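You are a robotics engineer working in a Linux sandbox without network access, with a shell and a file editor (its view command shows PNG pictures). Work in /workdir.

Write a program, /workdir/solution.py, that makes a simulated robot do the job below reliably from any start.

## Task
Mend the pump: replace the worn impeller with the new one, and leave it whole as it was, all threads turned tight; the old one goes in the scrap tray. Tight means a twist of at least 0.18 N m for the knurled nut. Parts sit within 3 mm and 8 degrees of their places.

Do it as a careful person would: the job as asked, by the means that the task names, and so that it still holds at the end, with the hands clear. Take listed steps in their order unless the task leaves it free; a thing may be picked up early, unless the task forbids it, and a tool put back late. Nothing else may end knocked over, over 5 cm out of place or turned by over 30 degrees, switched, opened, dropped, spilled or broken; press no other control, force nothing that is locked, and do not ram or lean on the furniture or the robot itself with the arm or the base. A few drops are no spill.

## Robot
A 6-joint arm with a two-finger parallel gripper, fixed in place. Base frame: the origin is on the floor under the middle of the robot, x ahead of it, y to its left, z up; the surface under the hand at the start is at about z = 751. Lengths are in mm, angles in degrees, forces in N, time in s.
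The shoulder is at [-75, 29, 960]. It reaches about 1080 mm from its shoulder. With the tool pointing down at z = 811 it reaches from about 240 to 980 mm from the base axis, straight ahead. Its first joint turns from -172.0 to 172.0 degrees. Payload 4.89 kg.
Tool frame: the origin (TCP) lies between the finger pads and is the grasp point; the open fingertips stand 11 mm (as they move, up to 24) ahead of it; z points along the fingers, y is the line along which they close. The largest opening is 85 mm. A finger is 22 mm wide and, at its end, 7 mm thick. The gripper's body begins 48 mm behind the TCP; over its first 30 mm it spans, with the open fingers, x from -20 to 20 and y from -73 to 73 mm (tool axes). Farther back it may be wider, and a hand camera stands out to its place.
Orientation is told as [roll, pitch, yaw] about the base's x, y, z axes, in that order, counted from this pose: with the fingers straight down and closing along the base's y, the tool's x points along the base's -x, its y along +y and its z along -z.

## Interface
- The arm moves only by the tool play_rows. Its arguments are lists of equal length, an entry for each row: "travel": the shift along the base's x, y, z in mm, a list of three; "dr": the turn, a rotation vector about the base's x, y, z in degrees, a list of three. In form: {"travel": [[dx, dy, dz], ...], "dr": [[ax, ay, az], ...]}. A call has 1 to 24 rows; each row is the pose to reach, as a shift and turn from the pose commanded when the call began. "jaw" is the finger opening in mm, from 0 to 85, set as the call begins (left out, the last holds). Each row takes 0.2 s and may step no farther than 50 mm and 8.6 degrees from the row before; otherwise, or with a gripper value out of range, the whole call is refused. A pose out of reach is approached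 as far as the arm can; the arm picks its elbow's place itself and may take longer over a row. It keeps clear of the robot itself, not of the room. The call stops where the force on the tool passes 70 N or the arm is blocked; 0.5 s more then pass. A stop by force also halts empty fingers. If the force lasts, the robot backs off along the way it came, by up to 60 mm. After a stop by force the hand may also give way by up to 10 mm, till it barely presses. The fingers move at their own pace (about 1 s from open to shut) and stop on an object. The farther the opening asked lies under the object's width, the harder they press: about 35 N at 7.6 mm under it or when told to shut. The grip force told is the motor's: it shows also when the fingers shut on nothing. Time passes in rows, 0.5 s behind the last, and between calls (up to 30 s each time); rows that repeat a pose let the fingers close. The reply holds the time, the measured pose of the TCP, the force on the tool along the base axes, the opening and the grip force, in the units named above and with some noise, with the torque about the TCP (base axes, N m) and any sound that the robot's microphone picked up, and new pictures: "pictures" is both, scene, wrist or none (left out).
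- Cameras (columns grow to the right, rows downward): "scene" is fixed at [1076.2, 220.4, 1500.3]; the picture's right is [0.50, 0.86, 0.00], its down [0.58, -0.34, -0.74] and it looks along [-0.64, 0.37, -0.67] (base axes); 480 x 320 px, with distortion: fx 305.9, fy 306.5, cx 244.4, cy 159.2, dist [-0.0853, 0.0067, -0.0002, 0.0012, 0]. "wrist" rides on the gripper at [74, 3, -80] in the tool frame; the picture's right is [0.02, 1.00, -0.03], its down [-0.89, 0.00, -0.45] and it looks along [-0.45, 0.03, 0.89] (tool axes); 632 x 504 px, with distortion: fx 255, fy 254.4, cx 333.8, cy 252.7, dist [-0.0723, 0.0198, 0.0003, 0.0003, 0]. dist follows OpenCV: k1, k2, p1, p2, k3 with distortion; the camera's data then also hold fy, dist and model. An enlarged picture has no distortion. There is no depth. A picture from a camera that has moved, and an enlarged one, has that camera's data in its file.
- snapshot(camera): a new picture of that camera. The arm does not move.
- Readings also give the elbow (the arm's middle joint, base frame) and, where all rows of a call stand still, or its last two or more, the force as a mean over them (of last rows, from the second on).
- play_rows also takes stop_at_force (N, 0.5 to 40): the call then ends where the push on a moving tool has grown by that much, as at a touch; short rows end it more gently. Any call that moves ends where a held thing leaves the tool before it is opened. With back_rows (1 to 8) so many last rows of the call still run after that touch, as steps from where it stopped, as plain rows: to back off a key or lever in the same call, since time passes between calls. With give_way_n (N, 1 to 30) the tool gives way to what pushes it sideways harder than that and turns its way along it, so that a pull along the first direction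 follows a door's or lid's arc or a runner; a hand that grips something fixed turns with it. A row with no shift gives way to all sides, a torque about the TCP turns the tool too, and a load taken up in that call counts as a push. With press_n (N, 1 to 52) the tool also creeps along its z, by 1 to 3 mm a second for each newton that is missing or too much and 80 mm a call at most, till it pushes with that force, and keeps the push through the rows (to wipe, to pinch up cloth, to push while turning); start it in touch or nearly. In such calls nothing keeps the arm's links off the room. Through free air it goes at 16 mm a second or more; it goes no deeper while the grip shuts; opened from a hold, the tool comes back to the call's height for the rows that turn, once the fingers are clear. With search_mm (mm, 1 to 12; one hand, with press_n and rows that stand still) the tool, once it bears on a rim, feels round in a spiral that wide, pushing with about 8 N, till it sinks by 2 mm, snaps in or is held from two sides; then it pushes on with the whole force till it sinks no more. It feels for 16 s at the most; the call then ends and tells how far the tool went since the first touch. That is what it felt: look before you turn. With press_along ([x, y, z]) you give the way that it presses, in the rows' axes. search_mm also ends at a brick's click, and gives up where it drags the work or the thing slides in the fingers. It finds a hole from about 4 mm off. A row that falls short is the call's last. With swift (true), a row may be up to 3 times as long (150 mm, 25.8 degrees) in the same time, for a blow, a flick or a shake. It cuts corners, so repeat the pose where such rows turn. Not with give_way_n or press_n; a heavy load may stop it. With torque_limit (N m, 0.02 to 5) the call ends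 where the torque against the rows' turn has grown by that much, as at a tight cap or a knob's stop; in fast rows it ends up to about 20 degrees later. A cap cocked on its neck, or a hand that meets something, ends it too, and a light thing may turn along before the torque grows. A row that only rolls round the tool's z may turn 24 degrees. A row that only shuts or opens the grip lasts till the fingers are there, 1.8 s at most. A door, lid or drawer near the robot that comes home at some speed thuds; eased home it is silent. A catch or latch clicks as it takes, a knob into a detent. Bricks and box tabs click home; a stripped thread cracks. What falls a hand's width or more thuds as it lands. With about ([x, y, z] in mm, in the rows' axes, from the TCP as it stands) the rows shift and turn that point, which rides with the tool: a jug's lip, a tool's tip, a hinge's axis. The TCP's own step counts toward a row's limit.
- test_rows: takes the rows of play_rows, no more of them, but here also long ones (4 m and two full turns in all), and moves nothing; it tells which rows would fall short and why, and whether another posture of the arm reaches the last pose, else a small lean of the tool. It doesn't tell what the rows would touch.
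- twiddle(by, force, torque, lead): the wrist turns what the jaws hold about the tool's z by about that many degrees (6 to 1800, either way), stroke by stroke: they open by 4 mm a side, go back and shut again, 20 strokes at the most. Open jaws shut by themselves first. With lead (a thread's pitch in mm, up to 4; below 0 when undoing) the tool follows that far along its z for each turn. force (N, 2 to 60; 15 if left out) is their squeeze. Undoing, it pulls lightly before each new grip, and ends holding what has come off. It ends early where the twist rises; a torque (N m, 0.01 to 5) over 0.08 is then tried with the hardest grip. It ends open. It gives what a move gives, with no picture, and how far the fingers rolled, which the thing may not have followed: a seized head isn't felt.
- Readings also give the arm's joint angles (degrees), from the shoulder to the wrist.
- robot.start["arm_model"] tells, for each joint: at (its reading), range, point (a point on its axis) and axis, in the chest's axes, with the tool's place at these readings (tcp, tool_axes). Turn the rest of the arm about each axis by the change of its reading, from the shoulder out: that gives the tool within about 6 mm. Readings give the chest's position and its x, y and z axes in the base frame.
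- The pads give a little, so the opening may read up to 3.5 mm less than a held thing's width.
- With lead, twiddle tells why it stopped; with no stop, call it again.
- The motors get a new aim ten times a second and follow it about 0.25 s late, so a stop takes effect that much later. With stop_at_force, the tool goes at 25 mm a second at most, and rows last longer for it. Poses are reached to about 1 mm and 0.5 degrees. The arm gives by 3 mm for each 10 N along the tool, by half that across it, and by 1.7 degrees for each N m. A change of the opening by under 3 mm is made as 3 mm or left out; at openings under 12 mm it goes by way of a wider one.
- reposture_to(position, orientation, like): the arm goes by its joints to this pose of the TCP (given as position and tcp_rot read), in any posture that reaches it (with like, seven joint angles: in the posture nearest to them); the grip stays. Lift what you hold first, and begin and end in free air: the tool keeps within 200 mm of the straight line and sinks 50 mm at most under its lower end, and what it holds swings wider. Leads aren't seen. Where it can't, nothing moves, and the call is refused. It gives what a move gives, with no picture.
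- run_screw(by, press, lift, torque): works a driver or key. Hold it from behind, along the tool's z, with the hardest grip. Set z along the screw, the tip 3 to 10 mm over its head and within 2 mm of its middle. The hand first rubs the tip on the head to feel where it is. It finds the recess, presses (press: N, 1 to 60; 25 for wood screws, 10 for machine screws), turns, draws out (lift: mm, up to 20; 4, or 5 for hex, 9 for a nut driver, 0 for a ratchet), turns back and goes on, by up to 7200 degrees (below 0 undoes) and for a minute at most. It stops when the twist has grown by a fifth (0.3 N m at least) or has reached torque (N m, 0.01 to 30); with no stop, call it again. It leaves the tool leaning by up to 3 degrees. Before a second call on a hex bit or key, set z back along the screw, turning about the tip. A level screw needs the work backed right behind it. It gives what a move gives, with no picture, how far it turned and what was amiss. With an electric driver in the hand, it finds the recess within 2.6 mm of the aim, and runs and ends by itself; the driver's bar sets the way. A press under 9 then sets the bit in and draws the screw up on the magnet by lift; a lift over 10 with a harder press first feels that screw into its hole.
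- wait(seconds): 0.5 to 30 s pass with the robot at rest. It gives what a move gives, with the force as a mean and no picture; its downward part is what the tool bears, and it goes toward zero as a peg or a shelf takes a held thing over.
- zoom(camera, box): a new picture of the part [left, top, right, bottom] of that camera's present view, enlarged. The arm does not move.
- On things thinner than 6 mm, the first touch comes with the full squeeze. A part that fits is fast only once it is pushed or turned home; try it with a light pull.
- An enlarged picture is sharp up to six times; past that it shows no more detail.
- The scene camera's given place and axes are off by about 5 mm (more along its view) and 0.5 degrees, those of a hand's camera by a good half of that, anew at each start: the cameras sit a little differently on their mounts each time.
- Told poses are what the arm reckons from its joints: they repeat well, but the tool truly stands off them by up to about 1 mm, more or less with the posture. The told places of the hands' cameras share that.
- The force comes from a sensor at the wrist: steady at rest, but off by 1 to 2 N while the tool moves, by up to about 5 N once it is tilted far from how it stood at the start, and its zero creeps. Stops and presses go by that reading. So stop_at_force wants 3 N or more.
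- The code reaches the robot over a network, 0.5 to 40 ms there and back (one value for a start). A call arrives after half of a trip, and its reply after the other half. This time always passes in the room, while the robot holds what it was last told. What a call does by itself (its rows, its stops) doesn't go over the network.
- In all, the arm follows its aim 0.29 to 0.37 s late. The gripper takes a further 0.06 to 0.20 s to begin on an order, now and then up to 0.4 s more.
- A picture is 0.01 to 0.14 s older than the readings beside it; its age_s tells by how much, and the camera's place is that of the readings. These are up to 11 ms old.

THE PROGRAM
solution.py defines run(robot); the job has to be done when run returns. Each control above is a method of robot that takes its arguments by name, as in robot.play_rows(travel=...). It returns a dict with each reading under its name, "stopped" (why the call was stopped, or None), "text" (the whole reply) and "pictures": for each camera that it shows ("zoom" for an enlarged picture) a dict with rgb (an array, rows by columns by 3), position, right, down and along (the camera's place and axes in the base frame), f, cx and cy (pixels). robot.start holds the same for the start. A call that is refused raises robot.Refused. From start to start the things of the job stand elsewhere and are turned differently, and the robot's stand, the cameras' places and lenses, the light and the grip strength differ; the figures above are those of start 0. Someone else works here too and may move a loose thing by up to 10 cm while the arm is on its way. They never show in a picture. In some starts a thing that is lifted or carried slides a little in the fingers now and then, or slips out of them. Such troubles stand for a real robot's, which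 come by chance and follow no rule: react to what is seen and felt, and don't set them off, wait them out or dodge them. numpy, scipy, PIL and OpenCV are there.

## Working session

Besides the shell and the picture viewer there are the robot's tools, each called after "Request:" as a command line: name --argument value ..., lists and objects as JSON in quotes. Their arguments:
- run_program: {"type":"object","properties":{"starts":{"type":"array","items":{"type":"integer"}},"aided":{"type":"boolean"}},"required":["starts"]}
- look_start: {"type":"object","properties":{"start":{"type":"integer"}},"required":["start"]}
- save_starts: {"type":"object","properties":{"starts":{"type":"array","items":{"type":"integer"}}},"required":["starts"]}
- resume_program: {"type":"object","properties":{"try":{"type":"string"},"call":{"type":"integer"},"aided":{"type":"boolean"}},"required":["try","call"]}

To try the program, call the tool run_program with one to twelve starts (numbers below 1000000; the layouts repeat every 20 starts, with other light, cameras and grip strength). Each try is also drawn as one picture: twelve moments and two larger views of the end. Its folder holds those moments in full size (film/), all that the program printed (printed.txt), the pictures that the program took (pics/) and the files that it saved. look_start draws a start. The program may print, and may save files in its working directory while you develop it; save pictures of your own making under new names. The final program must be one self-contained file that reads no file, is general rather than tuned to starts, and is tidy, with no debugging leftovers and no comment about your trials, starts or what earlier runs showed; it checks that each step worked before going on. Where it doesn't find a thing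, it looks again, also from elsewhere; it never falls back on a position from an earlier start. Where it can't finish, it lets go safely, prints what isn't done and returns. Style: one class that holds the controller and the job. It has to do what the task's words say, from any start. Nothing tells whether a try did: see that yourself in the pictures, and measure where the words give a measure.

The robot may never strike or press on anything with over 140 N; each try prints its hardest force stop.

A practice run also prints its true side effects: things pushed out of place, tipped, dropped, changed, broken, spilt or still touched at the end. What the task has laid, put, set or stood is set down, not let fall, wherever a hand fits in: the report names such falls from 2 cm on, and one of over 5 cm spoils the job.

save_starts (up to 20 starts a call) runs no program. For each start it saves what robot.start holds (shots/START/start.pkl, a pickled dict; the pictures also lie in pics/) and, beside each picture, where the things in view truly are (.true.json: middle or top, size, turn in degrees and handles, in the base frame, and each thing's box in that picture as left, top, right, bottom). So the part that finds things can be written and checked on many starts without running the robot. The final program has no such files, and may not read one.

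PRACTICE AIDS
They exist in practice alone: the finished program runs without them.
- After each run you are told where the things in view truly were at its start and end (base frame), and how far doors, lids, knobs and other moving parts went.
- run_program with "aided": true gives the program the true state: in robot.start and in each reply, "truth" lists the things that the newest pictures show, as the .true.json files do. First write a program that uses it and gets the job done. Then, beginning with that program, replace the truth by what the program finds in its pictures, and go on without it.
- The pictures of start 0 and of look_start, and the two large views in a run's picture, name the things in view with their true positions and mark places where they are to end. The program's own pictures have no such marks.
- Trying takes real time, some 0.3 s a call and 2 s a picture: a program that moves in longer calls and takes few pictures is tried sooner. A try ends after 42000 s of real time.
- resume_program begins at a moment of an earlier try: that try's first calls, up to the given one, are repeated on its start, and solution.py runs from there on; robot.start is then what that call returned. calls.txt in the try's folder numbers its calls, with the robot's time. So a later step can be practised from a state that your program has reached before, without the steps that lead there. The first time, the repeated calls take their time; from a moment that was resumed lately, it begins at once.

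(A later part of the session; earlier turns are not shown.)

```bash
cd /workdir && cat src/30_vision.py
```

```text
# ---------------------------------------------------------------- pictures


def make_view(picture, tool=None, gap=None):
    """A picture freed of distortion, with its camera and the directions of its edges."""
    focal = np.array([picture["f"], picture.get("fy", picture["f"])])
    centre = np.array([picture["cx"], picture["cy"]]) - 0.5
    rgb = np.ascontiguousarray(picture["rgb"], dtype=np.float32)
    if picture.get("dist") is not None:
        lens = np.array([[focal[0], 0, centre[0]], [0, focal[1], centre[1]], [0, 0, 1]])
        maps = cv2.initUndistortRectifyMap(lens, np.asarray(picture["dist"], float), None, lens,
                                           rgb.shape[1::-1], cv2.CV_32FC1)
        rgb = cv2.remap(rgb, *maps, cv2.INTER_LINEAR, borderMode=cv2.BORDER_REPLICATE)
    axes = Rotation.from_matrix(np.column_stack([picture[k] for k in ("right", "down", "along")]))
    smooth = np.log(cv2.GaussianBlur(rgb, (0, 0), 0.9) + 40)
    dx, dy = (cv2.Scharr(smooth, -1, *order, scale=1 / 32) for order in ((1, 0), (0, 1)))
    xx, yy, xy = (dx * dx).mean(-1), (dy * dy).mean(-1), (dx * dy).mean(-1)
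    return SimpleNamespace(rgb=rgb, camera=frame(axes.as_matrix(), picture["position"]), focal=focal,
                           centre=centre, tool=tool, gap=gap, screens=[],
                           edges=np.dstack([xx - yy, 2 * xy, xx + yy]),
                           grain=float(6 * np.percentile(xx + yy, 35) + 2e-5))


def altered(view, **changes):
    return SimpleNamespace(**{**vars(view), **changes})


def remounted(view, error):
    """The view with its camera shifted and turned on its bracket."""
    return altered(view, camera=view.tool @ nudged(np.linalg.inv(view.tool) @ view.camera, error))


def project(view, points):
    local = (np.asarray(points) - view.camera[:3, 3]) @ view.camera[:3, :3]
    return local[..., :2] / np.maximum(local[..., 2:], 1.0) * view.focal + view.centre


def pixels_per_mm(view, point):
    return view.focal[0] / max((point - view.camera[:3, 3]) @ view.camera[:3, 2], 1.0)


def in_picture(view, pixels, margin=2):
    return np.all((pixels > margin) & (pixels < np.array(view.rgb.shape[1::-1]) - 1 - margin), axis=-1)


def sample(image, columns, rows):
    """Values of an image at a 2-D array of places; zero outside it."""
    return cv2.remap(image, columns.astype(np.float32), rows.astype(np.float32), cv2.INTER_LINEAR)


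def crosses_slab(start, step, low, high):
    """The stretch of start + t * step that lies between two bounds."""
    step = np.where(np.abs(step) < 1e-9, 1e-9, step)
    a, b = (low - start) / step, (high - start) / step
    return np.minimum(a, b), np.maximum(a, b)


def behind_solids(points, eye, solids):
    """Which points an upright cylinder (x, y, radius, bottom, top) hides from the eye."""
    hidden = np.zeros(len(points), bool)
    step = eye - points
    square = np.maximum((step[:, :2] ** 2).sum(1), 1e-9)
    for x, y, radius, bottom, top in solids:
        offset = points[:, :2] - (x, y)
        nearest = -(offset * step[:, :2]).sum(1) / square
        reach = nearest ** 2 - ((offset ** 2).sum(1) - (radius - 0.3) ** 2) / square
        half = np.sqrt(np.maximum(reach, 0))
        enter, leave = crosses_slab(points[:, 2], step[:, 2], bottom + 0.3, top - 0.3)
        hidden |= np.maximum(np.maximum(enter, nearest - half), 0) < np.minimum(leave, nearest + half)
    return hidden


def behind_hand(view, points):
    """Which points the gripper, or the part that it holds, hides."""
    hidden = np.zeros(len(points), bool)
    if view.tool is None:
        return hidden
    to_tool = np.linalg.inv(view.tool)
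    start = apply(to_tool, points)
    step = apply(to_tool, view.camera[:3, 3]) - start
    for low, high in hand_boxes(view.gap):
        enter, leave = crosses_slab(start, step, low, high)
        hidden |= np.maximum(enter.max(1), 0) < np.minimum(leave.min(1), 1)
    for pose, solids in view.screens:
        to_screen = np.linalg.inv(pose)
        hidden |= behind_solids(apply(to_screen, points), apply(to_screen, view.camera[:3, 3]), solids)
    return hidden


def visible(view, model, pose):
    """Which of the model's edge points the view shows at this pose."""
    eye = apply(np.linalg.inv(pose), view.camera[:3, 3])
    points = apply(pose, model.points)
    return (in_picture(view, project(view, points)) & ~behind_hand(view, points)
            & ~behind_solids(model.points, eye, model.solids))


def edge_directions(view, blur=0.0):
    """Doubled edge directions as vectors of length up to one, spread over blur pixels."""
    field = view.edges / (view.edges[..., 2:] + view.grain)
    if blur > 0.5:
        field = cv2.GaussianBlur(field, (0, 0), blur)
        field = field / (0.75 * field[..., 2:] + 0.25)
    return np.ascontiguousarray(field[..., :2])


def match(view, field, model, attitude, places):
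    """How well the picture's edges run along the model's (-1 to 1), for each of many places."""
    eye = (view.camera[:3, 3] - places.mean(0)) @ attitude
    model = seen_from(model, eye)
    keep = ~behind_solids(model.points, eye, model.solids)
    to_camera = attitude.T @ view.camera[:3, :3]
    point = (model.points[keep] @ to_camera).T.astype(np.float32)
    tangent = (model.tangents[keep] @ to_camera).T.astype(np.float32)
    origins = ((places - view.camera[:3, 3]) @ view.camera[:3, :3]).astype(np.float32)
    (fx, fy), (cx, cy) = view.focal.tolist(), view.centre.tolist()
    scores = []
    for origin in np.array_split(origins, len(origins) // 2000 + 1):
        depth = np.maximum(origin[:, 2:] + point[2], 1)
        u, v = (origin[:, :1] + point[0]) / depth, (origin[:, 1:2] + point[1]) / depth
        du, dv = tangent[0] - u * tangent[2], tangent[1] - v * tangent[2]
        seen = sample(field, u * fx + cx, v * fy + cy)
        agree = (seen[..., 0] * (dv * dv - du * du) - 2 * seen[..., 1] * du * dv) / (du * du + dv * dv + 1e-9)
        scores.append(agree.mean(1))
    return np.concatenate(scores)


def trace_edges(view, model, pose, reach):
    """For each visible model point the nearest strong edge across it, within about reach mm.

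    Returns the points' indices, the edges' pixels, their normals and their weights (0 to 1).
    """
    index = np.flatnonzero(visible(view, model, pose))
    if not len(index):
        return index, np.zeros((0, 2)), np.zeros((0, 2)), np.zeros(0)
    pixels = project(view, apply(pose, model.points[index]))
    along = unit(project(view, apply(pose, model.points[index] + 0.1 * model.tangents[index])) - pixels)
    nx, ny = along[:, 1:], -along[:, :1]
    width = float(np.clip(reach * pixels_per_mm(view, pose[:3, 3]), 1.0, 40.0))
    steps = np.arange(-np.ceil(4 * width) - 1, np.ceil(4 * width) + 2) / 2
    seen = sample(view.edges, pixels[:, :1] + nx * steps, pixels[:, 1:] + ny * steps)
    across = np.maximum(seen[..., 0] * (nx * nx - ny * ny) + 2 * seen[..., 1] * nx * ny, 0)
    strength = cv2.GaussianBlur(np.sqrt(across), (5, 1), 1.0)
    before, here, after = strength[:, :-2], strength[:, 1:-1], strength[:, 2:]
    clear = (across / (seen[..., 2] + view.grain))[:, 1:-1] ** 2
    merit = ((here >= before) & (here > after)) * clear * np.exp(-0.5 * (steps[1:-1] / width) ** 2)
    best = np.arange(len(index)), (merit * here ** 0.3).argmax(1)
    bend = np.minimum(before[best] - 2 * here[best] + after[best], -1e-9)
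    offset = steps[1:-1][best[1]] + np.clip(0.25 * (before[best] - after[best]) / bend, -0.5, 0.5)
    normals = np.hstack([nx, ny])
    return index, pixels + normals * offset[:, None], normals, merit[best]


def fit_edges(arrange, spread, reaches):
    """Finds the parameters x for which the (view, model, pose) triples of arrange(x) lie on edges.

    spread is how far each parameter may be expected from zero. Returns x and the share of the
    visible model that is borne out, for each triple.
    """
    spread = np.asarray(spread, float)
    x = np.zeros(len(spread))

    def misses(values, traces):
        return np.concatenate([
            ((project(view, apply(pose, model.points[index])) - edges) * normals).sum(1)
            / pixels_per_mm(view, pose[:3, 3])
            for (view, model, pose), (index, edges, normals, _) in zip(arrange(values), traces)])

    for reach in reaches:
        traces = [trace_edges(*triple, reach) for triple in arrange(x)]
        weights = np.concatenate([trace[3] for trace in traces])
        miss = misses(x, traces)
        slopes = np.column_stack([(misses(x + 1e-3 * step, traces) - miss) / 1e-3 for step in np.diag(spread)])
        change = np.zeros(len(x))
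        for _ in range(6):
            weighted = slopes.T * weights / (1 + ((miss + slopes @ change) / (0.6 * reach)) ** 2) ** 2 / 0.4 ** 2
            change = -np.linalg.solve(weighted @ slopes + np.eye(len(x)), weighted @ miss + x / spread)
        x = x + change * spread
    traces = [trace_edges(*triple, reaches[-1]) for triple in arrange(x)]
    return x, [trace[3].sum() / max(len(trace[3]), 0.3 * len(model.points))
               for trace, (_, model, _) in zip(traces, arrange(x))]


def fit_pose(views, model, pose, spread, reach):
    """Refines a pose that is off by up to reach mm. Returns it and the share of the model borne out."""
    models = [seen_from(model, apply(np.linalg.inv(pose), view.camera[:3, 3])) for view in views]
    x, shares = fit_edges(lambda step: [(view, seen, nudged(pose, step)) for view, seen in zip(views, models)],
                          spread, [*np.geomspace(reach, 0.4, 4 + int(reach / 2)), 0.4])
    return nudged(pose, x), float(np.mean(shares))


def likely_poses(views, model, attitudes, places, step, count, anchor=(0, 0, 0)):
    """The best few distinct poses among all attitudes, with the model's anchor at each place of a grid."""
    scores = 0
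    for view in views:
        field = edge_directions(view, 0.4 * step * pixels_per_mm(view, places.mean(0)))
        scores += np.array([match(view, field, model, attitude, places - attitude @ anchor) for attitude in attitudes])
    axes, poses = np.array(attitudes)[:, :, 2], []
    while len(poses) < count and scores.max() > 0:
        turn, place = np.unravel_index(scores.argmax(), scores.shape)
        poses.append(frame(attitudes[turn], places[place] - attitudes[turn] @ anchor))
        scores[np.ix_(axes @ axes[turn] > 0.8, np.linalg.norm(places - places[place], axis=1) < 3 * step)] = 0
    return poses


def best_fit(view, model, guess, radius, spread, yaws=(0,), rises=(0,), step=1.5):
    """Searches round a guessed pose and refines the likeliest finds. Returns a pose and its share."""
    attitudes = [guess[:3, :3] @ rotation(yaw * UP) for yaw in yaws]
    poses = likely_poses([view], model, attitudes, disc_grid(guess[:3, 3], radius, step, rises), step, 3)
    fits = [fit_pose([view], model, pose, spread, step) for pose in poses]
    return max(fits, key=lambda fit: fit[1], default=(guess, 0.0))


def colours_at(view, points):
    """The picture's colours at a 2-D array of points; black outside it."""
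    pixels = project(view, points)
    return sample(view.rgb, pixels[..., 0], pixels[..., 1])


def blueness(rgb):
    return np.clip(((rgb[..., 2] - rgb[..., 0]) / (rgb[..., 2] + rgb[..., 0] + 20) - 0.08) / 0.2, 0, 1)


def redness(rgb):
    return np.log((rgb[..., 0] + 8) / (rgb[..., 1] + 8))


def level_map(centre, half, step):
    """A square level grid of points, as a 2-D array."""
    x, y = np.meshgrid(*[np.arange(-half, half + 1, step, dtype=float)] * 2)
    return centre + np.stack([x, y, np.zeros_like(x)], -1)


def pump_candidates(view, count):
    """Places where a view from the side shows a dark top over a blue rim, a pale body and a blue foot."""
    places = level_map((ROUGH_TABLE_HEIGHT + BOARD_THICKNESS) * UP, 1000, 8)
    towards = view.camera[:3, 3] - places
    facing = np.degrees(np.arctan2(towards[..., 1], towards[..., 0]))
    light = np.percentile(view.rgb.max(-1), 75)

    def darkness(rgb):
        return np.clip((0.62 - rgb.max(-1) / light) / 0.2, 0, 1) * (1 - blueness(rgb))

    def arc(measure, radius, z, span):
        return np.mean([measure(colours_at(view, places + radius * heading(facing + angle) + z * UP))
                        for angle in np.linspace(-span, span, 9)], 0)

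    scores = np.max([arc(darkness, 36 * s, 115 * s, 160) * arc(blueness, 52 * s, 98 * s, 70)
                     * (1 - arc(blueness, 46 * s, 50 * s, 50)) * arc(blueness, 56 * s, 12 * s, 70)
                     for s in (1.0, 1.1)], 0)
    scores *= np.abs(level_distance(places, (0, 0)) - 675) < 375
    found = []
    while len(found) < count and scores.max() > 0.03:
        found.append(places[np.unravel_index(scores.argmax(), scores.shape)])
        scores[level_distance(places, found[-1]) < 120] = 0
    return found


def red_tray(view, centre):
    """The middle and the narrower width of the tray's rim, sought in the level plane round centre."""
    step = 2
    points = level_map(centre, 330, step)
    red = redness(colours_at(view, points)) - np.median(redness(view.rgb)) > 0.45
    red = cv2.morphologyEx(red.astype(np.uint8), cv2.MORPH_OPEN, np.ones((2, 2), np.uint8))
    red = cv2.morphologyEx(red, cv2.MORPH_CLOSE, np.ones((5, 5), np.uint8))
    trays = []
    for outline in cv2.findContours(red, cv2.RETR_EXTERNAL, cv2.CHAIN_APPROX_SIMPLE)[0]:
        middle, sides, _ = cv2.minAreaRect(outline)
        filled = cv2.contourArea(cv2.convexHull(outline)) / max(sides[0] * sides[1], 1)
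        if 95 < step * min(sides) and step * max(sides) < 170 and filled > 0.8:
            trays.append((points[0, 0] + step * np.append(middle, 0), step * min(sides)))
    return min(trays, key=lambda tray: level_distance(tray[0], centre), default=None)


def clutter_map(view, points, likely_bare):
    """For a level map of points: how unlike bare table each looks, from 0 to 1."""
    flat = points.reshape(-1, 3)
    shown = (in_picture(view, project(view, flat)) & ~behind_hand(view, flat)).reshape(points.shape[:2])
    colour = np.log(cv2.GaussianBlur(colours_at(view, points), (0, 0), 1.0) + 10)
    light = colour.mean(-1)
    tint = colour - light[..., None]
    table = likely_bare & shown
    off_tint = np.linalg.norm(tint - np.median(tint[table], 0), axis=-1)
    off_light = np.abs(light - np.median(light[table]))
    unlike = np.maximum((off_tint - 0.035) / 0.05, (off_light - 0.45) / 0.4)
    return np.where(shown, np.clip(unlike, 0, 1), 0.5).astype(np.float32)
```

```bash
cd /workdir && sed -n 1,430p src/40_job.py
```

```text
# ---------------------------------------------------------------- the job

FOUND = 0.42            # share of a model's edges that a picture has to bear out
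SNUG, TIGHT = 0.17, 0.26
WRIST_SWING = 160.0
UPRIGHT_SPREAD = (3, 3, 3, 0.01, 0.01, 3)
FREE_SPREAD = (3, 3, 3, 4, 4, 4)


class PumpRepair:
    """Controller and job. A step that goes wrong raises RuntimeError and is begun again."""

    def __init__(self, robot):
        self.robot = robot
        self.reading, self.still = robot.start, True
        self.arm = self.measure_arm(robot.start)
        self.mount_error = np.zeros(6)
        self.scale = 1.0
        self.pump = self.seat = self.tray = None
        self.table = ROUGH_TABLE_HEIGHT
        self.nuts, self.parts = [], []
        self.cover = self.worn = self.new = None
        self.held = self.in_hand = None

    # ------------------------------------------------------------ arm

    @staticmethod
    def measure_arm(start):
        model = start["arm_model"]
        points, axes, tcp = (np.array(model[key], float) for key in ("point", "axis", "tcp"))
        links = np.cross([points[3] - points[1], points[4] - points[3]], axes[1])
        return SimpleNamespace(shoulder=points[0] + start["chest position"],
                               length=np.linalg.norm(links, axis=1).sum(),
                               sideways=abs((tcp - points[0]) @ axes[1]),
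                               wrist=abs((points[6] - points[5]) @ axes[5]),
                               hand=abs((tcp - points[5]) @ axes[6]))

    @property
    def tool(self):
        turn = Rotation.from_euler("xyz", self.reading["tcp_rot"], degrees=True)
        return frame(turn.as_matrix() @ FINGERS_DOWN, self.reading["position"])

    @property
    def wrist_angle(self):
        return self.reading["joint angles"][-1]

    def outward_yaw(self, position):
        """The hand's yaw at which its last joint is centred; the camera then faces away from the robot."""
        offset = position - self.arm.shoulder
        return bearing(offset) - np.degrees(np.arcsin(min(self.arm.sideways / np.hypot(*offset[:2]), 1)))

    def wrist_at(self, pose):
        """Where the last two axes cross at a pose of the tool, and the way that the last but one runs."""
        wrist = pose[:3, 3] - self.arm.hand * pose[:3, 2]
        return wrist, unit(np.cross(pose[:3, 2], heading(self.outward_yaw(wrist) + 90)))

    def wrist_angle_at(self, pose):
        x, y, _ = self.wrist_at(pose)[1] @ pose[:3, :3]
        return bearing((-x, y))

    def spare_reach(self, pose):
        wrist, axis = self.wrist_at(pose)
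        return self.arm.length - 8 - np.linalg.norm(wrist - self.arm.wrist * axis - self.arm.shoulder)

    def within_reach(self, pose):
        """The pose, drawn in towards the robot as far as is needed."""
        inward = -heading(bearing(pose[:3, 3] - self.arm.shoulder))
        for _ in range(150):
            if self.spare_reach(pose) >= 0:
                break
            pose = shifted(pose, 3 * inward)
        return pose

    def play(self, shifts, turns, **options):
        """Plays rows and tells whether a touch or twist that was asked for stopped them."""
        self.reading = self.robot.play_rows(travel=np.asarray(shifts, float).tolist(),
                                            dr=np.asarray(turns, float).tolist(), **options)
        self.still = not (np.any(shifts) or np.any(turns) or options)
        stopped = self.reading["stopped"]
        if self.held:
            self.held.pose = self.tool @ self.in_hand
            if self.reading["finger_gap"] < 0.4 * self.held.width:
                part, self.held = self.held, None
                raise RuntimeError(f"the {part.name} slipped out of the fingers")
        if stopped and not options.keys() & {"stop_at_force", "torque_limit", "press_n"}:
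            raise RuntimeError(f"the arm was stopped ({stopped})")
        return bool(stopped)

    def rest(self, rows=1, **options):
        return self.play(np.zeros((rows, 3)), np.zeros((rows, 3)), **options)

    def move(self, *goals, step=35.0, **options):
        """Goes straight from pose to pose, step mm a row at most, and tells whether it was stopped."""
        path = [self.tool]
        for goal in goals:
            path += glide(path[-1], goal, step)
        for first in range(0, len(path) - 1, 22):
            origin, *rows = path[first:first + 23]
            if self.play([row[:3, 3] - origin[:3, 3] for row in rows],
                         [rotation_vector(row[:3, :3] @ origin[:3, :3].T) for row in rows], **options):
                return True
        return False

    def settle(self, goal, within=0.8):
        """Goes to a pose in free air and works off what the move falls short by."""
        for _ in range(4):
            error = np.linalg.inv(goal) @ self.tool
            if (np.linalg.norm(error[:3, 3] * (1, 1, 0.5)) < within
                    and np.linalg.norm(rotation_vector(error[:3, :3])) < 0.65):
                return
            self.move(goal, step=10)

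    def feel_to(self, goal, step=2.0, force=5):
        """Moves gently to a pose and tells whether the hand touched something first."""
        return self.move(goal, step=step, stop_at_force=force)

    def rise(self, height, step=10.0):
        self.move(self.within_reach(shifted(self.tool, height * UP)), step=step)

    def roll(self, angle, advance=0.0, step=23.0, **options):
        """Turns about the tool's z (clockwise from above if positive) while advancing along it."""
        axis, count = self.tool[:3, 2], int(np.ceil(abs(angle) / step))
        for done in range(0, count, 24):
            shares = np.arange(1, min(24, count - done) + 1)[:, None] / count
            if self.play(shares * advance * axis, shares * angle * axis, **options):
                return True
        return False

    def clear_height(self):
        """The TCP's height at which the hand and what it holds pass over the pump."""
        if self.pump is None:
            return ROUGH_TABLE_HEIGHT + 330
        return self.pump[2, 3] + KNOB_TOP * self.scale + 50

    def aloft(self, pose):
        return self.within_reach(shifted(pose, max(self.clear_height() - pose[2, 3], 0) * UP))

    def travel(self, goal):
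        """Goes up, across and down to a pose."""
        way = []
        if level_distance(goal[:3, 3], self.tool[:3, 3]) > 30 or abs(self.wrist_angle_at(goal) - self.wrist_angle) > 30:
            start, end = self.aloft(self.tool), self.aloft(goal)
            way += [start, start] if start[2, 3] > self.tool[2, 3] + 5 else []
            way += self.way_round(start, end)
            way += [end, end] if end[2, 3] > goal[2, 3] + 5 else []
        self.move(*way, goal)

    def way_round(self, start, end):
        """Poses between two others that keep the hand off the robot and its last joint within range."""
        def polar(pose):
            offset = pose[:3, 3] - self.arm.shoulder
            return np.array([np.hypot(*offset[:2]), bearing(offset), offset[2], self.wrist_angle_at(pose)])

        change, way = np.abs(polar(end) - polar(start)), []
        for radius, angle, rise, wrist in np.linspace(polar(start), polar(end),
                                                      int(max(change[1] / 50, change[3] / 120)) + 2)[1:-1]:
            position = self.arm.shoulder + radius * heading(angle) + rise * UP
            way.append(self.within_reach(pointing_down(position, self.outward_yaw(position) - wrist)))
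        return way

    def set_jaw(self, gap):
        if abs(self.reading["finger_gap"] - gap) > 2:
            self.rest(jaw=float(min(gap, 85)))

    # ------------------------------------------------------------ seeing

    def look(self, centre=None, radius=None):
        """A wrist picture: the whole view, or enlarged on a ball round centre."""
        if not self.still:
            self.rest()
        if centre is None:
            picture = self.robot.snapshot(camera="wrist")["pictures"]["wrist"]
        else:
            picture = self.robot.zoom(camera="wrist", box=self.zoom_box(centre, radius))["pictures"]["zoom"]
        view = remounted(make_view(picture, self.tool, self.reading["finger_gap"]), self.mount_error)
        if self.held:
            view.screens.append((self.held.pose, self.held.model.solids + (0, 0, 2, -1, 8)))
        return view

    def zoom_box(self, centre, radius):
        start = self.robot.start
        lens = start["pictures"]["wrist"]
        turn = Rotation.from_euler("xyz", start["tcp_rot"], degrees=True).as_matrix()
        as_at_start = apply(frame(turn @ FINGERS_DOWN, start["position"]) @ np.linalg.inv(self.tool), centre)
        offset = as_at_start - lens["position"] - turn @ FINGERS_DOWN @ self.mount_error[:3]
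        depth = max(offset @ lens["along"], 20)
        slope = np.array([offset @ lens["right"], offset @ lens["down"]]) / depth
        square = slope @ slope
        pixel = slope * (1 + lens["dist"][0] * square + lens["dist"][1] * square ** 2) * lens["f"]
        size = np.array(lens["rgb"].shape[1::-1])
        half = size / 2 * np.clip(2 * radius * lens["f"] * np.sqrt(1 + square) / depth / size[1], 1 / 6, 1)
        middle = np.clip(pixel + (lens["cx"], lens["cy"]), half, size - half)
        return [int(round(value)) for value in (*(middle - half), *(middle + half))]

    def hover(self, point, height, back=0.0, turn=0.0):
        """Takes the hand to a height over a point, set back towards the camera's side."""
        yaw = self.outward_yaw(point) + turn
        self.travel(self.within_reach(pointing_down(np.append(point[:2], height) - back * heading(yaw), yaw)))

    def on_pump(self, point):
        return apply(self.pump, np.asarray(point) * self.scale)

    def pump_model(self):
        if not self.cover.on_pump:
            return open_pump_model(self.scale)
        return closed_pump_model(self.scale, [nut.lift if nut.on_pump else None for nut in self.nuts])

    def discover_pump(self):
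        """Finds the pump roughly: where the scene camera suggests, else anywhere within reach."""
        scene = make_view(self.robot.snapshot(camera="scene")["pictures"]["scene"])
        ahead = bearing(self.tool[:3, 3] - self.arm.shoulder)
        sweep = [self.arm.shoulder + 680 * heading(yaw) for yaw in sorted(range(-120, 121, 20),
                                                                          key=lambda yaw: abs(yaw - ahead))]
        self.set_jaw(85)
        for place, radius in [(p, 70) for p in pump_candidates(scene, 3)] + [(p, 220) for p in sweep]:
            self.hover(place, self.clear_height(), back=-20)
            found = self.pump_in_view(self.look(), place, radius, 4.0)
            found = self.pump_in_view(self.look(found[0][:3, 3], 105), found[0][:3, 3], 12, 2.0)
            if found[1] > FOUND + 0.08:
                return found[0], found[2]
        raise RuntimeError("the pump is nowhere to be seen")

    @staticmethod
    def pump_in_view(view, place, radius, step):
        fits = []
        for scale in np.arange(0.92, 1.21, 0.04):
            guess = upright(np.append(place[:2], ROUGH_TABLE_HEIGHT + BOARD_THICKNESS + HOUSING_HEIGHT * scale))
            fits.append((*best_fit(view, closed_pump_model(scale, (1, 1, 1)), guess, radius, (4, 4, 8, 0.01, 0.01, 4),
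                                   yaws=np.arange(0, 120, 1.25 * step), step=step), scale))
        return max(fits, key=lambda fit: fit[1])

    def survey(self):
        """Measures the pump's place and scale, and how the wrist camera sits, from several sides."""
        self.pump, self.mount_error = None, np.zeros(6)
        self.pump, self.scale = self.discover_pump()
        model, views, poses = closed_pump_model(self.scale, (1, 1, 1)), [], []
        for turn, above in ((0, 90), (-110, 25), (110, 25), (20, 15)):
            self.hover(self.pump[:3, 3], self.clear_height() + above, back=-30, turn=turn)
            views.append(self.look(self.on_pump(12 * UP), 88 * self.scale))
            if not poses:
                self.turn_to_outlet(views[0])
            pose, share = best_fit(views[-1], model, self.pump, 16, UPRIGHT_SPREAD, rises=range(-20, 21, 4), step=2.0)
            if share < FOUND:
                raise RuntimeError("the pump is not where it was seen")
            poses.append(pose)
        lifts = self.calibrate(views, poses)
        self.touch_knob()
        self.table = self.pump[2, 3] - HOUSING_HEIGHT * self.scale - BOARD_THICKNESS
        self.nuts = [make_part(f"{which} nut", "nut", self.scale) for which in ("first", "second", "third")]
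        self.cover = make_part("cover", "cover", self.scale)
        self.worn = make_part("worn impeller", "impeller", self.scale)
        self.new = make_part("new impeller", "impeller", self.scale)
        self.parts = [*self.nuts, self.cover, self.worn, self.new]
        for part in self.parts:
            part.on_pump = part is not self.new
        for nut, stud, lift in zip(self.nuts, STUDS, lifts):
            nut.stud, nut.lift = stud, max(lift, 0)

    def calibrate(self, views, poses):
        """Solves for the camera's mounting error, the pump's pose and scale, and the nuts' lifts."""
        marks = np.vstack([STUDS + (PLATE + NUT_TOP) * UP, -STUDS * 0.85 + PLATE * UP])

        def pump(x):
            return nudged(self.pump, np.array([*x[6:9], 0, 0, x[9]]))

        def mark_misses(x):
            points = apply(pump(x), marks * (self.scale + x[10]))
            misses = [project(remounted(view, x[:6]), points) - project(view, apply(pose, marks * self.scale))
                      for view, pose in zip(views, poses)]
            return np.concatenate([np.ravel(misses), x[:6] / (4, 4, 0.01, 0.4, 0.4, 0.4)])

        def arrange(change):
            x = rough + change
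            model = closed_pump_model(self.scale + x[10], x[11:])
            return [(remounted(view, x[:6]), model, pump(x)) for view in views]

        rough = np.append(least_squares(mark_misses, np.zeros(11), loss="soft_l1").x, np.ones(3))
        change, shares = fit_edges(arrange, (1, 1, 0.01, 0.3, 0.3, 0.3, 1, 1, 2, 1, 0.02, 1, 1, 1),
                                   reaches=(1.2, 0.8, 0.5, 0.4, 0.4))
        if min(shares) < FOUND:
            raise RuntimeError("the views of the pump do not agree")
        x = rough + change
        self.mount_error, self.pump, self.scale = x[:6], pump(x), self.scale + x[10]
        return x[11:]

    def touch_knob(self):
        """Feels the height of the cover's knob, and so learns how far back on the hand the camera sits."""
        self.set_jaw(0)
        top = self.on_pump(KNOB_TOP * UP)
        goal = pointing_down(top + fingertip(0) * UP, self.outward_yaw(top))
        self.travel(shifted(goal, 15 * UP))
        if not self.feel_to(shifted(goal, -15 * UP), step=1.4, force=4):
            raise RuntimeError("the cover's knob is not where it was seen")
        error = self.tool[2, 3] - goal[2, 3]
        self.pump = shifted(self.pump, error * UP)
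        self.mount_error[2] -= error
        self.rise(20)

    def turn_to_outlet(self, view):
        """Of the three turns that the studs allow, takes the one that puts the outlet pipe on blue."""
        pipe = np.array([[radius * heading(OUTLET_BEARING + side) - 10 * UP for radius in (70, 80, 90)]
                         for side in (-4, 0, 4)]) * self.scale
        self.pump = max((self.pump @ upright((0, 0, 0), yaw) for yaw in (0, 120, 240)),
                        key=lambda pose: blueness(colours_at(view, apply(pose, pipe))).mean())

    def sight_pump(self):
        """Measures anew where the pump stands."""
        if not self.held:
            self.set_jaw(max(self.reading["finger_gap"], 40))
        for above, turn in ((0, 0), (110, 0), (110, 70), (110, -70)):
            if above:
                self.hover(self.pump[:3, 3], self.clear_height() + above, back=-50, turn=turn)
                view = self.look()
                pose, share = best_fit(view, self.pump_model(), self.pump, 140, (4, 4, 0.01, 0.01, 0.01, 4),
                                       yaws=range(-60, 60, 4), step=2.5)
                if share < 0.7 * FOUND:
                    continue
                self.pump = pose
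            self.hover(self.pump[:3, 3], self.clear_height() + 10, back=-60 if self.held else -35, turn=turn)
            if self.refit_pump(self.look(self.on_pump(10 * UP), 80 * self.scale)):
                return
        raise RuntimeError("the pump is not to be seen")

    def refit_pump(self, view):
        pose, share = best_fit(view, self.pump_model(), self.pump, 6, (3, 3, 0.01, 0.01, 0.01, 3), yaws=range(-6, 7, 2))
        if share > FOUND:
            self.pump = pose
            for part in self.parts:
                if part.on_pump:
                    part.pose = self.home_of(part)
        return share > FOUND

    def home_of(self, part):
        """The pose of a part in its place on the pump."""
        if part.kind == "nut":
            return upright(self.on_pump(part.stud + (PLATE + part.lift) * UP))
        if part.kind == "cover":
            return self.pump
        return self.pump @ (frame(position=SHAFT_FOOT * self.scale * UP) if self.seat is None else self.seat)

    def sight(self, part, guess, radius=8, rises=(0,), any_yaw=False):
        """Looks closely for a part near a guessed pose. Returns its pose, or None."""
        view = self.look(apply(guess, part.top / 2 * UP), part.radius + radius + 4)
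        if part is self.held:
            view.screens = []
        yaws = range(0, part.period, 3) if any_yaw else range(-9, 10, 3)
        spread = FREE_SPREAD if part.period else (*FREE_SPREAD[:5], 0.01)
        pose, share = best_fit(view, part.model, guess, radius, spread, yaws if part.period else (0,), rises,
                               step=1.5 if part.period else 1.0)
        if share < FOUND:
            return None
        if part.kind == "impeller":
            disc = apply(pose, circle(25 * self.scale, VANE_TOP * self.scale, 40)[0])
            rgb = np.median(colours_at(view, disc[None, ~behind_hand(view, disc)]), (0, 1))
            if (redness(rgb) > 0.22 or rgb.max() < 70) != (part is self.worn):
                return None
            bore = make_model(bore_edges(), scale=self.scale)
            pose = max((pose @ upright((0, 0, 0), yaw) for yaw in (0, 45)),
                       key=lambda turned: trace_edges(view, bore, turned, 0.7)[3].sum())
        return pose

    def find(self, part):
        """Finds a loose part: where it was last, else from above, there and all round the pump."""
        self.set_jaw(max(part.width + 24, self.reading["finger_gap"]))
        if part.pose is not None and part.pose[2, 3] < self.table + 30:
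            self.hover(part.pose[:3, 3], self.clear_height(), back=-20)
            pose = self.sight(part, part.pose)
            if pose is not None:
                part.pose = pose
                return
        centre = self.pump[:3, 3]
        outward = self.outward_yaw(centre)
        places = [centre + 200 * heading(outward + turn) for turn in (-60, -120, 180, 120, 60, 0)]
        self.set_jaw(85)
        for place in ([] if part.pose is None else [part.pose[:3, 3]]) + places:
            self.hover(place, self.clear_height() + 40, back=-30)
            places = disc_grid(np.append(place[:2], self.table + BOARD_THICKNESS / 2), 170, 2.0)
            yaws = range(0, 45 if part.kind == "impeller" else max(part.period, 1), 5)
            others = [other.pose[:3, 3] for other in self.parts
                      if other is not part and other.kind == part.kind and other.pose is not None]
            for guess in likely_poses(self.look(), part.model, [rotation(yaw * UP) for yaw in yaws], places, 2.0, 5):
                if any(level_distance(guess[:3, 3], other) < 12 for other in others):
                    continue
                pose = self.sight(part, guess, radius=6, rises=(-5, 0, 5, 10), any_yaw=True)
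                if pose is not None:
                    if part.pose is not None and part.period:
                        turn = bearing(part.pose[:3, 0]) - bearing(pose[:3, 0])
                        pose = pose @ upright((0, 0, 0), turn - wrapped(turn, part.period))
                    part.pose = pose
                    return
        raise RuntimeError(f"the {part.name} is nowhere to be seen")

    def find_tray(self):
        """Finds the scrap tray, and measures it from straight above."""
        centre = self.pump[:3, 3]
        around = [centre + 170 * heading(self.outward_yaw(centre) + turn) for turn in (120, 180, -120, 60, -60)]
        rim = self.table + BOARD_THICKNESS + TRAY_RIM
        for place in ([] if self.tray is None else [self.tray[0]]) + around:
            for _ in range(3):
                self.hover(place, self.clear_height() + 40, back=-90 if self.held else -60)
                tray = red_tray(self.look(), np.append(place[:2], rim))
                if tray is None:
                    break
                if level_distance(tray[0], place) < 15:
                    self.tray = tray
                    return
                place = tray[0]
        raise RuntimeError("the scrap tray is nowhere to be seen")

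    def obstacles(self, but):
        """Upright cylinders (x, y, radius, top) round all that is known to stand about, but one part."""
        rim, scale = self.pump[2, 3], self.scale
        things = [(*self.pump[:2, 3], 73 * scale, rim + KNOB_TOP * scale)]
        things += [(*self.on_pump(radius * heading(OUTLET_BEARING))[:2], 17 * scale, rim) for radius in (72, 93)]
        things += [(*part.pose[:2, 3], part.radius, part.pose[2, 3] + part.top) for part in self.parts
                   if part is not but and part.pose is not None and not part.on_pump]
        if self.tray is not None and but is not self.worn:
            things.append((*self.tray[0][:2], 0.68 * self.tray[1], self.tray[0][2]))
        return things

    def free_spot(self, part):
        """Looks for bare table near the pump, on the robot's side, with room for a part and the hand."""
        centre = np.append(self.pump[:2, 3], self.table)
        inward = -heading(bearing(centre - self.arm.shoulder))
        self.hover(centre + 100 * inward, self.clear_height() + 70)
        step = 4
        points = level_map(centre, 420, step)
        distance = level_distance(points, centre)
        near_side = (points - centre) @ inward > 0.25 * distance
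        clutter = clutter_map(self.look(), points, near_side & (distance > 130) & (distance < 280))
```

```bash
cd /workdir && sed -n 430,842p src/40_job.py
```

```text
        clutter = clutter_map(self.look(), points, near_side & (distance > 130) & (distance < 280))
        for x, y, radius, _ in self.obstacles(part):
            clutter[level_distance(points, (x, y)) < radius + 5] = 3
        cost = np.abs(distance - 190) / 1000 + 10 * ~(near_side & (distance > 170) & (distance < 320))
        for room, weight in ((max(part.radius + 15, 45), 4), (max(part.radius + 35, 65), 0.5)):
            disc = cv2.getStructuringElement(cv2.MORPH_ELLIPSE, (2 * int(room / step) + 1,) * 2)
            cost += weight * cv2.filter2D(clutter, -1, disc / disc.sum())
        return points[np.unravel_index(cost.argmin(), cost.shape)]

    # ------------------------------------------------------------ handling

    def clearance(self, pose, gap, part):
        points = apply(pose, hand_points(gap))
        return min(np.hypot(np.maximum(level_distance(points, (x, y)) - radius, 0),
                            np.maximum(points[:, 2] - top, 0)).min()
                   for x, y, radius, top in self.obstacles(part))

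    @staticmethod
    def grip_on(part, yaw, lean=0.0):
        """The tool's pose in the part's frame when it pinches the part, leaning about its closing line."""
        attitude = rotation(yaw * UP) @ FINGERS_DOWN @ rotation((0, lean, 0))
        depth = (part.depth - 11 * abs(np.sin(np.radians(lean)))) / np.cos(np.radians(lean))
        return frame(attitude, part.pinch * UP - (fingertip(part.width) - depth) * attitude[:, 2])

    def choose_grip(self, part):
        """The most upright grip that is within reach and keeps the hand off other things."""
        def cost(option):
            pose = part.pose @ self.grip_on(part, *option)
            room = 25 if part.on_pump else min(self.clearance(pose, part.width + 16, part), 25)
            short = max(-self.spare_reach(shifted(pose, 35 * UP)), 0)
            wrist = abs(self.wrist_angle_at(pose))
            return 50 * short + 0.4 * (25 - room) ** 2 + 4 * abs(option[1]) + 0.1 * wrist + 500 * (wrist > 150)

        return self.grip_on(part, *min(product(part.grip_yaws, range(0, -36, -4)), key=cost))

    def grasp(self, part):
        """Sets the fingers round a part, looking again on the way, and shuts them."""
        part.pose = self.levelled(part.pose)
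        grip = self.choose_grip(part)
        self.set_jaw(part.width + 16)
        self.travel(shifted(part.pose @ grip, 35 * UP))
        pose = self.sight(part, part.pose, rises=(-3, 0, 3))
        if pose is None:
            raise RuntimeError(f"the {part.name} is no longer where it was seen")
        part.pose = self.levelled(pose)
        goal = part.pose @ grip
        self.settle(shifted(goal, (part.top - part.pinch + part.depth + 4) * UP))
        if self.feel_to(goal, step=4) and self.tool[2, 3] > goal[2, 3] + 2.5:
            raise RuntimeError(f"the fingers met something above the {part.name}")
        self.settle(goal)
        self.shut_on(part)
        self.hold(part)

    @staticmethod
    def levelled(pose):
        """The pose stood exactly upright, if it is so as nearly as can be seen."""
        return upright(pose[:3, 3], bearing(pose[:3, 0])) if tilt_of(pose) < 3 else pose

    def shut_on(self, part):
        self.rest(jaw=0)
        if abs(self.reading["finger_gap"] - part.width + 1) > 4:
            self.set_jaw(part.width + 16)
            raise RuntimeError(f"the fingers did not close on the {part.name}")

    def hold(self, part):
        self.held, self.in_hand = part, np.linalg.inv(self.tool) @ part.pose

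    def check_hold(self):
        """Measures how the held part sits in the fingers, and tells how far it has slid."""
        part, before = self.held, self.in_hand
        pose = self.sight(part, part.pose, radius=5, rises=range(-10, 5, 2))
        if pose is None:
            raise RuntimeError(f"the {part.name} is not to be seen in the fingers")
        part.pose = pose
        self.hold(part)
        return np.linalg.norm(self.in_hand[:3, 3] - before[:3, 3])

    def release(self):
        part, self.held = self.held, None
        self.rest(jaw=float(part.width + 14))

    def carrying_pose(self, target, yaws=(0,)):
        """The tool's pose that brings the held part to a target, turned by the handiest of some yaws."""
        poses = [target @ upright((0, 0, 0), yaw) @ np.linalg.inv(self.in_hand) for yaw in yaws]
        return min(poses, key=lambda pose: abs(self.wrist_angle_at(pose)))

    def set_down(self, spot, lowest):
        """Lowers the held part, upright, until it rests on what is at spot, or as low as lowest."""
        part = self.held
        self.travel(shifted(self.carrying_pose(upright(spot), range(0, 360, 5)), 50 * UP))
        self.check_hold()
        goal = self.carrying_pose(upright(spot, bearing(part.pose[:3, 0])))
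        self.settle(shifted(goal, 48 * UP))
        touched = self.feel_to(shifted(goal, 8 * UP), step=5)
        if not (touched or self.feel_to(shifted(goal, (lowest - spot[2] - 8) * UP))):
            raise RuntimeError(f"there is nothing under the {part.name}")
        if part.pose[2, 3] > spot[2] + 4:
            raise RuntimeError(f"something is in the way under the {part.name}")
        self.release()
        self.rise(35)
        pose = self.sight(part, part.pose)
        if pose is None or tilt_of(pose) > 12:
            raise RuntimeError(f"the {part.name} does not stand where it was set down")
        part.pose = pose

    def park(self, spot=None):
        self.set_down(self.free_spot(self.held) if spot is None else spot, self.table)

    def fetch(self, part):
        """Ends with a loose part held squarely; one that is held askew is set down and taken again."""
        for _ in range(3):
            if self.held is not part:
                self.find(part)
                self.grasp(part)
                self.rise(25)
            self.check_hold()
            pinch = apply(self.in_hand, part.pinch * UP)
            if tilt_of(self.in_hand) > 173 and abs(pinch[0]) < 5 and pinch[2] < fingertip(part.width) - 1:
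                return
            self.park()
        raise RuntimeError(f"the {part.name} does not sit squarely in the fingers")

    def bring_over_home(self, part, height, yaws=(0,)):
        self.sight_pump()
        self.fetch(part)
        self.travel(shifted(self.carrying_pose(self.home_of(part), yaws), height * UP))

    def line_up(self, target, height, yaws=(0,)):
        """Brings the held part exactly to a height over a target. Returns the tool's pose at the target."""
        self.check_hold()
        goal = self.carrying_pose(target, yaws)
        self.settle(shifted(goal, height * UP), within=0.45)
        return goal

    # ------------------------------------------------------------ threads

    def nut_grip(self, nut, wrist_angle=0):
        """The tool's pose at a nut on its stud; the higher the nut sits, the deeper it is taken."""
        home = shifted(self.home_of(nut), -0.3 * nut.lift * UP)
        return home @ self.grip_on(nut, self.outward_yaw(home[:3, 3]) - wrist_angle)

    def reach_for_nut(self, nut):
        """Sets the open fingers round a nut on its stud."""
        self.sight_pump()
        goal = self.nut_grip(nut)
        self.set_jaw(nut.width + 13)
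        self.travel(shifted(goal, 22 * UP))
        if self.feel_to(goal, step=4) and self.tool[2, 3] > goal[2, 3] + 2.5:
            raise RuntimeError(f"the fingers met something above the {nut.name}")

    def regrip_nut(self, nut, wrist_angle):
        """Opens, swings the wrist back and shuts on the nut again."""
        self.set_jaw(nut.width + 12)
        if abs(wrist_angle - self.wrist_angle) > 3:
            self.roll(wrist_angle - self.wrist_angle)
        self.settle(self.nut_grip(nut, wrist_angle))
        self.shut_on(nut)

    def turn_nut(self, nut, angle, **options):
        """Turns the gripped nut, following its thread. Tells whether its twist stopped the turn."""
        before = self.wrist_angle
        stopped = self.roll(angle, angle / 360 * THREAD_PITCH * self.scale, **options)
        turns = (self.wrist_angle - before) / 360
        nut.lift = float(np.clip(nut.lift - turns * THREAD_PITCH, 0, THREAD_LENGTH))
        return stopped

    def comes_free(self):
        """Pulls lightly on the gripped nut and tells whether it follows."""
        start = self.tool
        if not self.feel_to(shifted(start, 5 * UP), step=1.0, force=4):
            return self.tool[2, 3] > start[2, 3] + 3.5
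        return False

    def unscrew(self, nut):
        """Ends with the nut held, free of its thread."""
        self.reach_for_nut(nut)
        self.regrip_nut(nut, 0)
        self.turn_nut(nut, -30, step=6)
        for _ in range(12):
            nut.pose = self.home_of(nut)
            self.in_hand = np.linalg.inv(self.tool) @ nut.pose
            if nut.lift == THREAD_LENGTH and self.comes_free():
                self.held, nut.on_pump = nut, False
                return
            self.turn_nut(nut, -WRIST_SWING - self.wrist_angle)
            self.regrip_nut(nut, WRIST_SWING)
            self.turn_nut(nut, -self.wrist_angle)
        raise RuntimeError(f"the {nut.name} does not come off")

    def put_on_stud(self, nut):
        nut.lift = THREAD_LENGTH
        free, yaws = (STUD_TOP - PLATE - THREAD_LENGTH) * self.scale, range(0, 360, 5)
        self.bring_over_home(nut, free + 24, yaws)
        stud = upright(self.on_pump(nut.stud))
        view = self.look(stud[:3, 3] + 12 * UP, 20)
        seen, share = best_fit(view, stud_model(self.scale, view.camera[:3, 3] - stud[:3, 3]), stud, 1.5,
                               (1, 1, 0.01, 0.01, 0.01, 0.01), step=0.5)
        home = shifted(self.home_of(nut), (seen[:3, 3] - stud[:3, 3]) * (share > FOUND))
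        self.lower_onto(self.line_up(home, free + 5, yaws), free)
        nut.on_pump = True
        self.release()

    def lower_onto(self, goal, length):
        """Lowers the held part over a pin of this length, feeling round for it if the part lands on top."""
        part = self.held

        def went_down():
            self.check_hold()
            return part.pose[2, 3] < self.home_of(part)[2, 3] + length / 2

        if not self.feel_to(shifted(goal, -5 * UP), step=1.5):
            raise RuntimeError(f"the {part.name} met nothing at its place")
        if not went_down():
            self.rest(12, press_n=8, search_mm=3, press_along=[0, 0, -1])
            if not went_down():
                raise RuntimeError(f"the {part.name} does not go down into its place")

    def run_down(self, nut):
        """Turns a nut that sits on its stud down to its seat, slowly over the last turn."""
        for _ in range(13):
            self.regrip_nut(nut, -WRIST_SWING)
            push = {"press_n": 4} if nut.lift > THREAD_LENGTH - 0.5 else {}
            quick = min((nut.lift - 0.8) / THREAD_PITCH * 360, 2 * WRIST_SWING)
            stopped = quick > 20 and self.turn_nut(nut, quick, torque_limit=0.1, **push)
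            if not stopped and self.wrist_angle < WRIST_SWING - 20:
                stopped = self.turn_nut(nut, WRIST_SWING - self.wrist_angle, step=7, torque_limit=0.1)
            if stopped and self.twist_up(nut, SNUG):
                return
        raise RuntimeError(f"the {nut.name} does not come to its seat")

    def twist_up(self, nut, twist):
        """Turns a nut on in small steps until it resists with this twist. Tells whether it does."""
        self.regrip_nut(nut, min(self.wrist_angle, WRIST_SWING - 60))
        zero = []
        for _ in range(3):
            self.rest()
            zero.append(self.reading["ft_torque"][2])
        twists = [0.0]
        for _ in range(25):
            self.roll(2)
            twists.append(self.reading["ft_torque"][2] - np.mean(zero))
            if np.mean(twists[-2:]) >= twist:
                return True
        return False

    def leave_nut(self, nut):
        self.set_jaw(nut.width + 14)
        self.rise(25)

    # ------------------------------------------------------------ steps

    def find_the_rest(self):
        self.find(self.new)
        self.find_tray()

    def take_off(self, part):
        """Takes a nut or the cover off the pump and lays it on the table."""
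        spot = None
        if part.on_pump:
            spot = self.free_spot(part)
            if part.kind == "nut":
                self.unscrew(part)
            else:
                self.sight_pump()
                self.grasp(part)
                if self.feel_to(shifted(self.tool, (STUD_TOP * self.scale + 6) * UP), step=2.5, force=12):
                    self.release()
                    raise RuntimeError("the cover sticks on its studs")
                part.on_pump = False
        elif self.held is not part:
            self.fetch(part)
        self.park(spot)

    def pull_worn_impeller(self):
        worn = self.worn
        self.sight_pump()
        pose = self.sight(worn, self.home_of(worn), radius=3, rises=range(0, 16, 3), any_yaw=True)
        if pose is None:
            worn.on_pump = self.seat is None
            raise RuntimeError("the worn impeller is not to be seen in the pump")
        worn.pose = pose
        if self.seat is None:
            seat = np.linalg.inv(self.pump) @ pose
            self.seat = upright(seat[2, 3] * UP, bearing(seat[:3, 0]))
        self.grasp(worn)
        self.rise((STUD_TOP - SHAFT_FOOT) * self.scale + 8, step=3)
        worn.on_pump = False

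    def scrap_worn_impeller(self):
        if self.worn.on_pump:
            self.pull_worn_impeller()
        elif self.held is not self.worn:
            self.fetch(self.worn)
        self.find_tray()
        self.set_down(self.tray[0] + (TRAY_FLOOR - TRAY_RIM) * UP, self.table + TRAY_FLOOR)
        self.check_scrap()

    def check_scrap(self):
        self.find_tray()
        self.find(self.worn)
        if level_distance(self.worn.pose[:3, 3], self.tray[0]) > 0.3 * self.tray[1] or tilt_of(self.worn.pose) > 12:
            raise RuntimeError("the worn impeller is not in the tray")

    def fit_new_impeller(self):
        new = self.new
        if new.on_pump:
            self.grasp(new)
        else:
            self.bring_over_home(new, (STUD_TOP - SHAFT_FOOT) * self.scale + 12, range(0, 360, 90))
            goal = self.line_up(self.home_of(new), SHAFT_LENGTH * self.scale + 5, range(0, 360, 90))
            self.feel_to(shifted(goal, -3 * UP), step=1.5)
            if self.tool[2, 3] - goal[2, 3] > (SHAFT_LENGTH - 3) * self.scale:
                raise RuntimeError("the new impeller does not go onto the shaft")
            new.on_pump = True
        for force in (20, 35, 48):
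            self.rest(12, press_n=force, press_along=[0, 0, -1])
            pose = self.sight(new, self.home_of(new), radius=2, rises=range(0, 20, 2))
            if force > 20 and pose is not None and pose[2, 3] < self.home_of(new)[2, 3] + 0.7:
                break
        self.release()
        self.rise(40)
        self.sight_pump()
        self.check_home(new)

    def check_home(self, part):
        home = self.home_of(part)
        pose = self.sight(part, home, radius=4, rises=range(0, 22, 3))
        if pose is None:
            part.on_pump = False
            raise RuntimeError(f"the {part.name} is not to be seen in its place")
        part.pose, error = pose, np.linalg.inv(home) @ pose
        turned = wrapped(bearing(error[:3, 0]), part.period)
        if np.linalg.norm(error[:3, 3]) > 1.8 or tilt_of(error) > 4 or abs(turned) > 6:
            raise RuntimeError(f"the {part.name} is not home")

    def refit_cover(self):
        studs = STUD_TOP * self.scale
        self.bring_over_home(self.cover, studs + 14)
        self.lower_onto(self.line_up(self.pump, studs + 5), studs)
        self.release()
        self.rise(40)
        self.check_home(self.cover)
        self.cover.on_pump = True

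    def screw_on(self, nut):
        if nut.on_pump:
            self.reach_for_nut(nut)
        else:
            self.put_on_stud(nut)
        self.run_down(nut)
        self.leave_nut(nut)
        if nut.lift > 1.5:
            self.unscrew(nut)
            raise RuntimeError(f"the {nut.name} jammed above its seat")
        nut.lift = 0.0

    def tighten(self, nut):
        self.reach_for_nut(nut)
        tight = self.twist_up(nut, TIGHT)
        self.leave_nut(nut)
        if not tight:
            raise RuntimeError(f"the {nut.name} is not tight")

    # ------------------------------------------------------------ the whole

    def plan(self):
        """The steps in their order, each with the words for it."""
        def for_nuts(words, action):
            return [(f"{words} nut {i + 1}", lambda i=i: action(self.nuts[i])) for i in range(len(STUDS))]

        return [("find the pump", self.survey),
                ("find the new impeller and the tray", self.find_the_rest),
                *for_nuts("take off", self.take_off),
                ("take off the cover", lambda: self.take_off(self.cover)),
                ("put the worn impeller in the tray", self.scrap_worn_impeller),
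                ("fit the new impeller", self.fit_new_impeller),
                ("put the cover back", self.refit_cover),
                *for_nuts("screw on", self.screw_on),
                *for_nuts("tighten", self.tighten)]

    def attempt(self, words, action, tries=6):
        for _ in range(tries):
            try:
                action()
                return True
            except (RuntimeError, self.robot.Refused) as trouble:
                print(f"{words}: {trouble}")
                self.back_off()
        return False

    def back_off(self):
        """Gets the hand clear, letting go first of anything that is fast on the pump."""
        try:
            if self.held and self.held.on_pump:
                self.release()
            elif not self.held and self.reading["gripper_force"] > 5:
                self.set_jaw(self.reading["finger_gap"] + 14)
            self.rise(max(self.clear_height() - self.tool[2, 3], 0))
        except (RuntimeError, self.robot.Refused) as trouble:
            print(f"backing off: {trouble}")

    def run(self):
        steps = self.plan()
        while steps and self.attempt(*steps[0]):
            steps.pop(0)
        if self.held:
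            self.attempt("let go", lambda: self.held and self.park())
        self.back_off()
        print("Not done: " + "; ".join(words for words, _ in steps) if steps else "The pump is mended.")


def run(robot):
    PumpRepair(robot).run()
```

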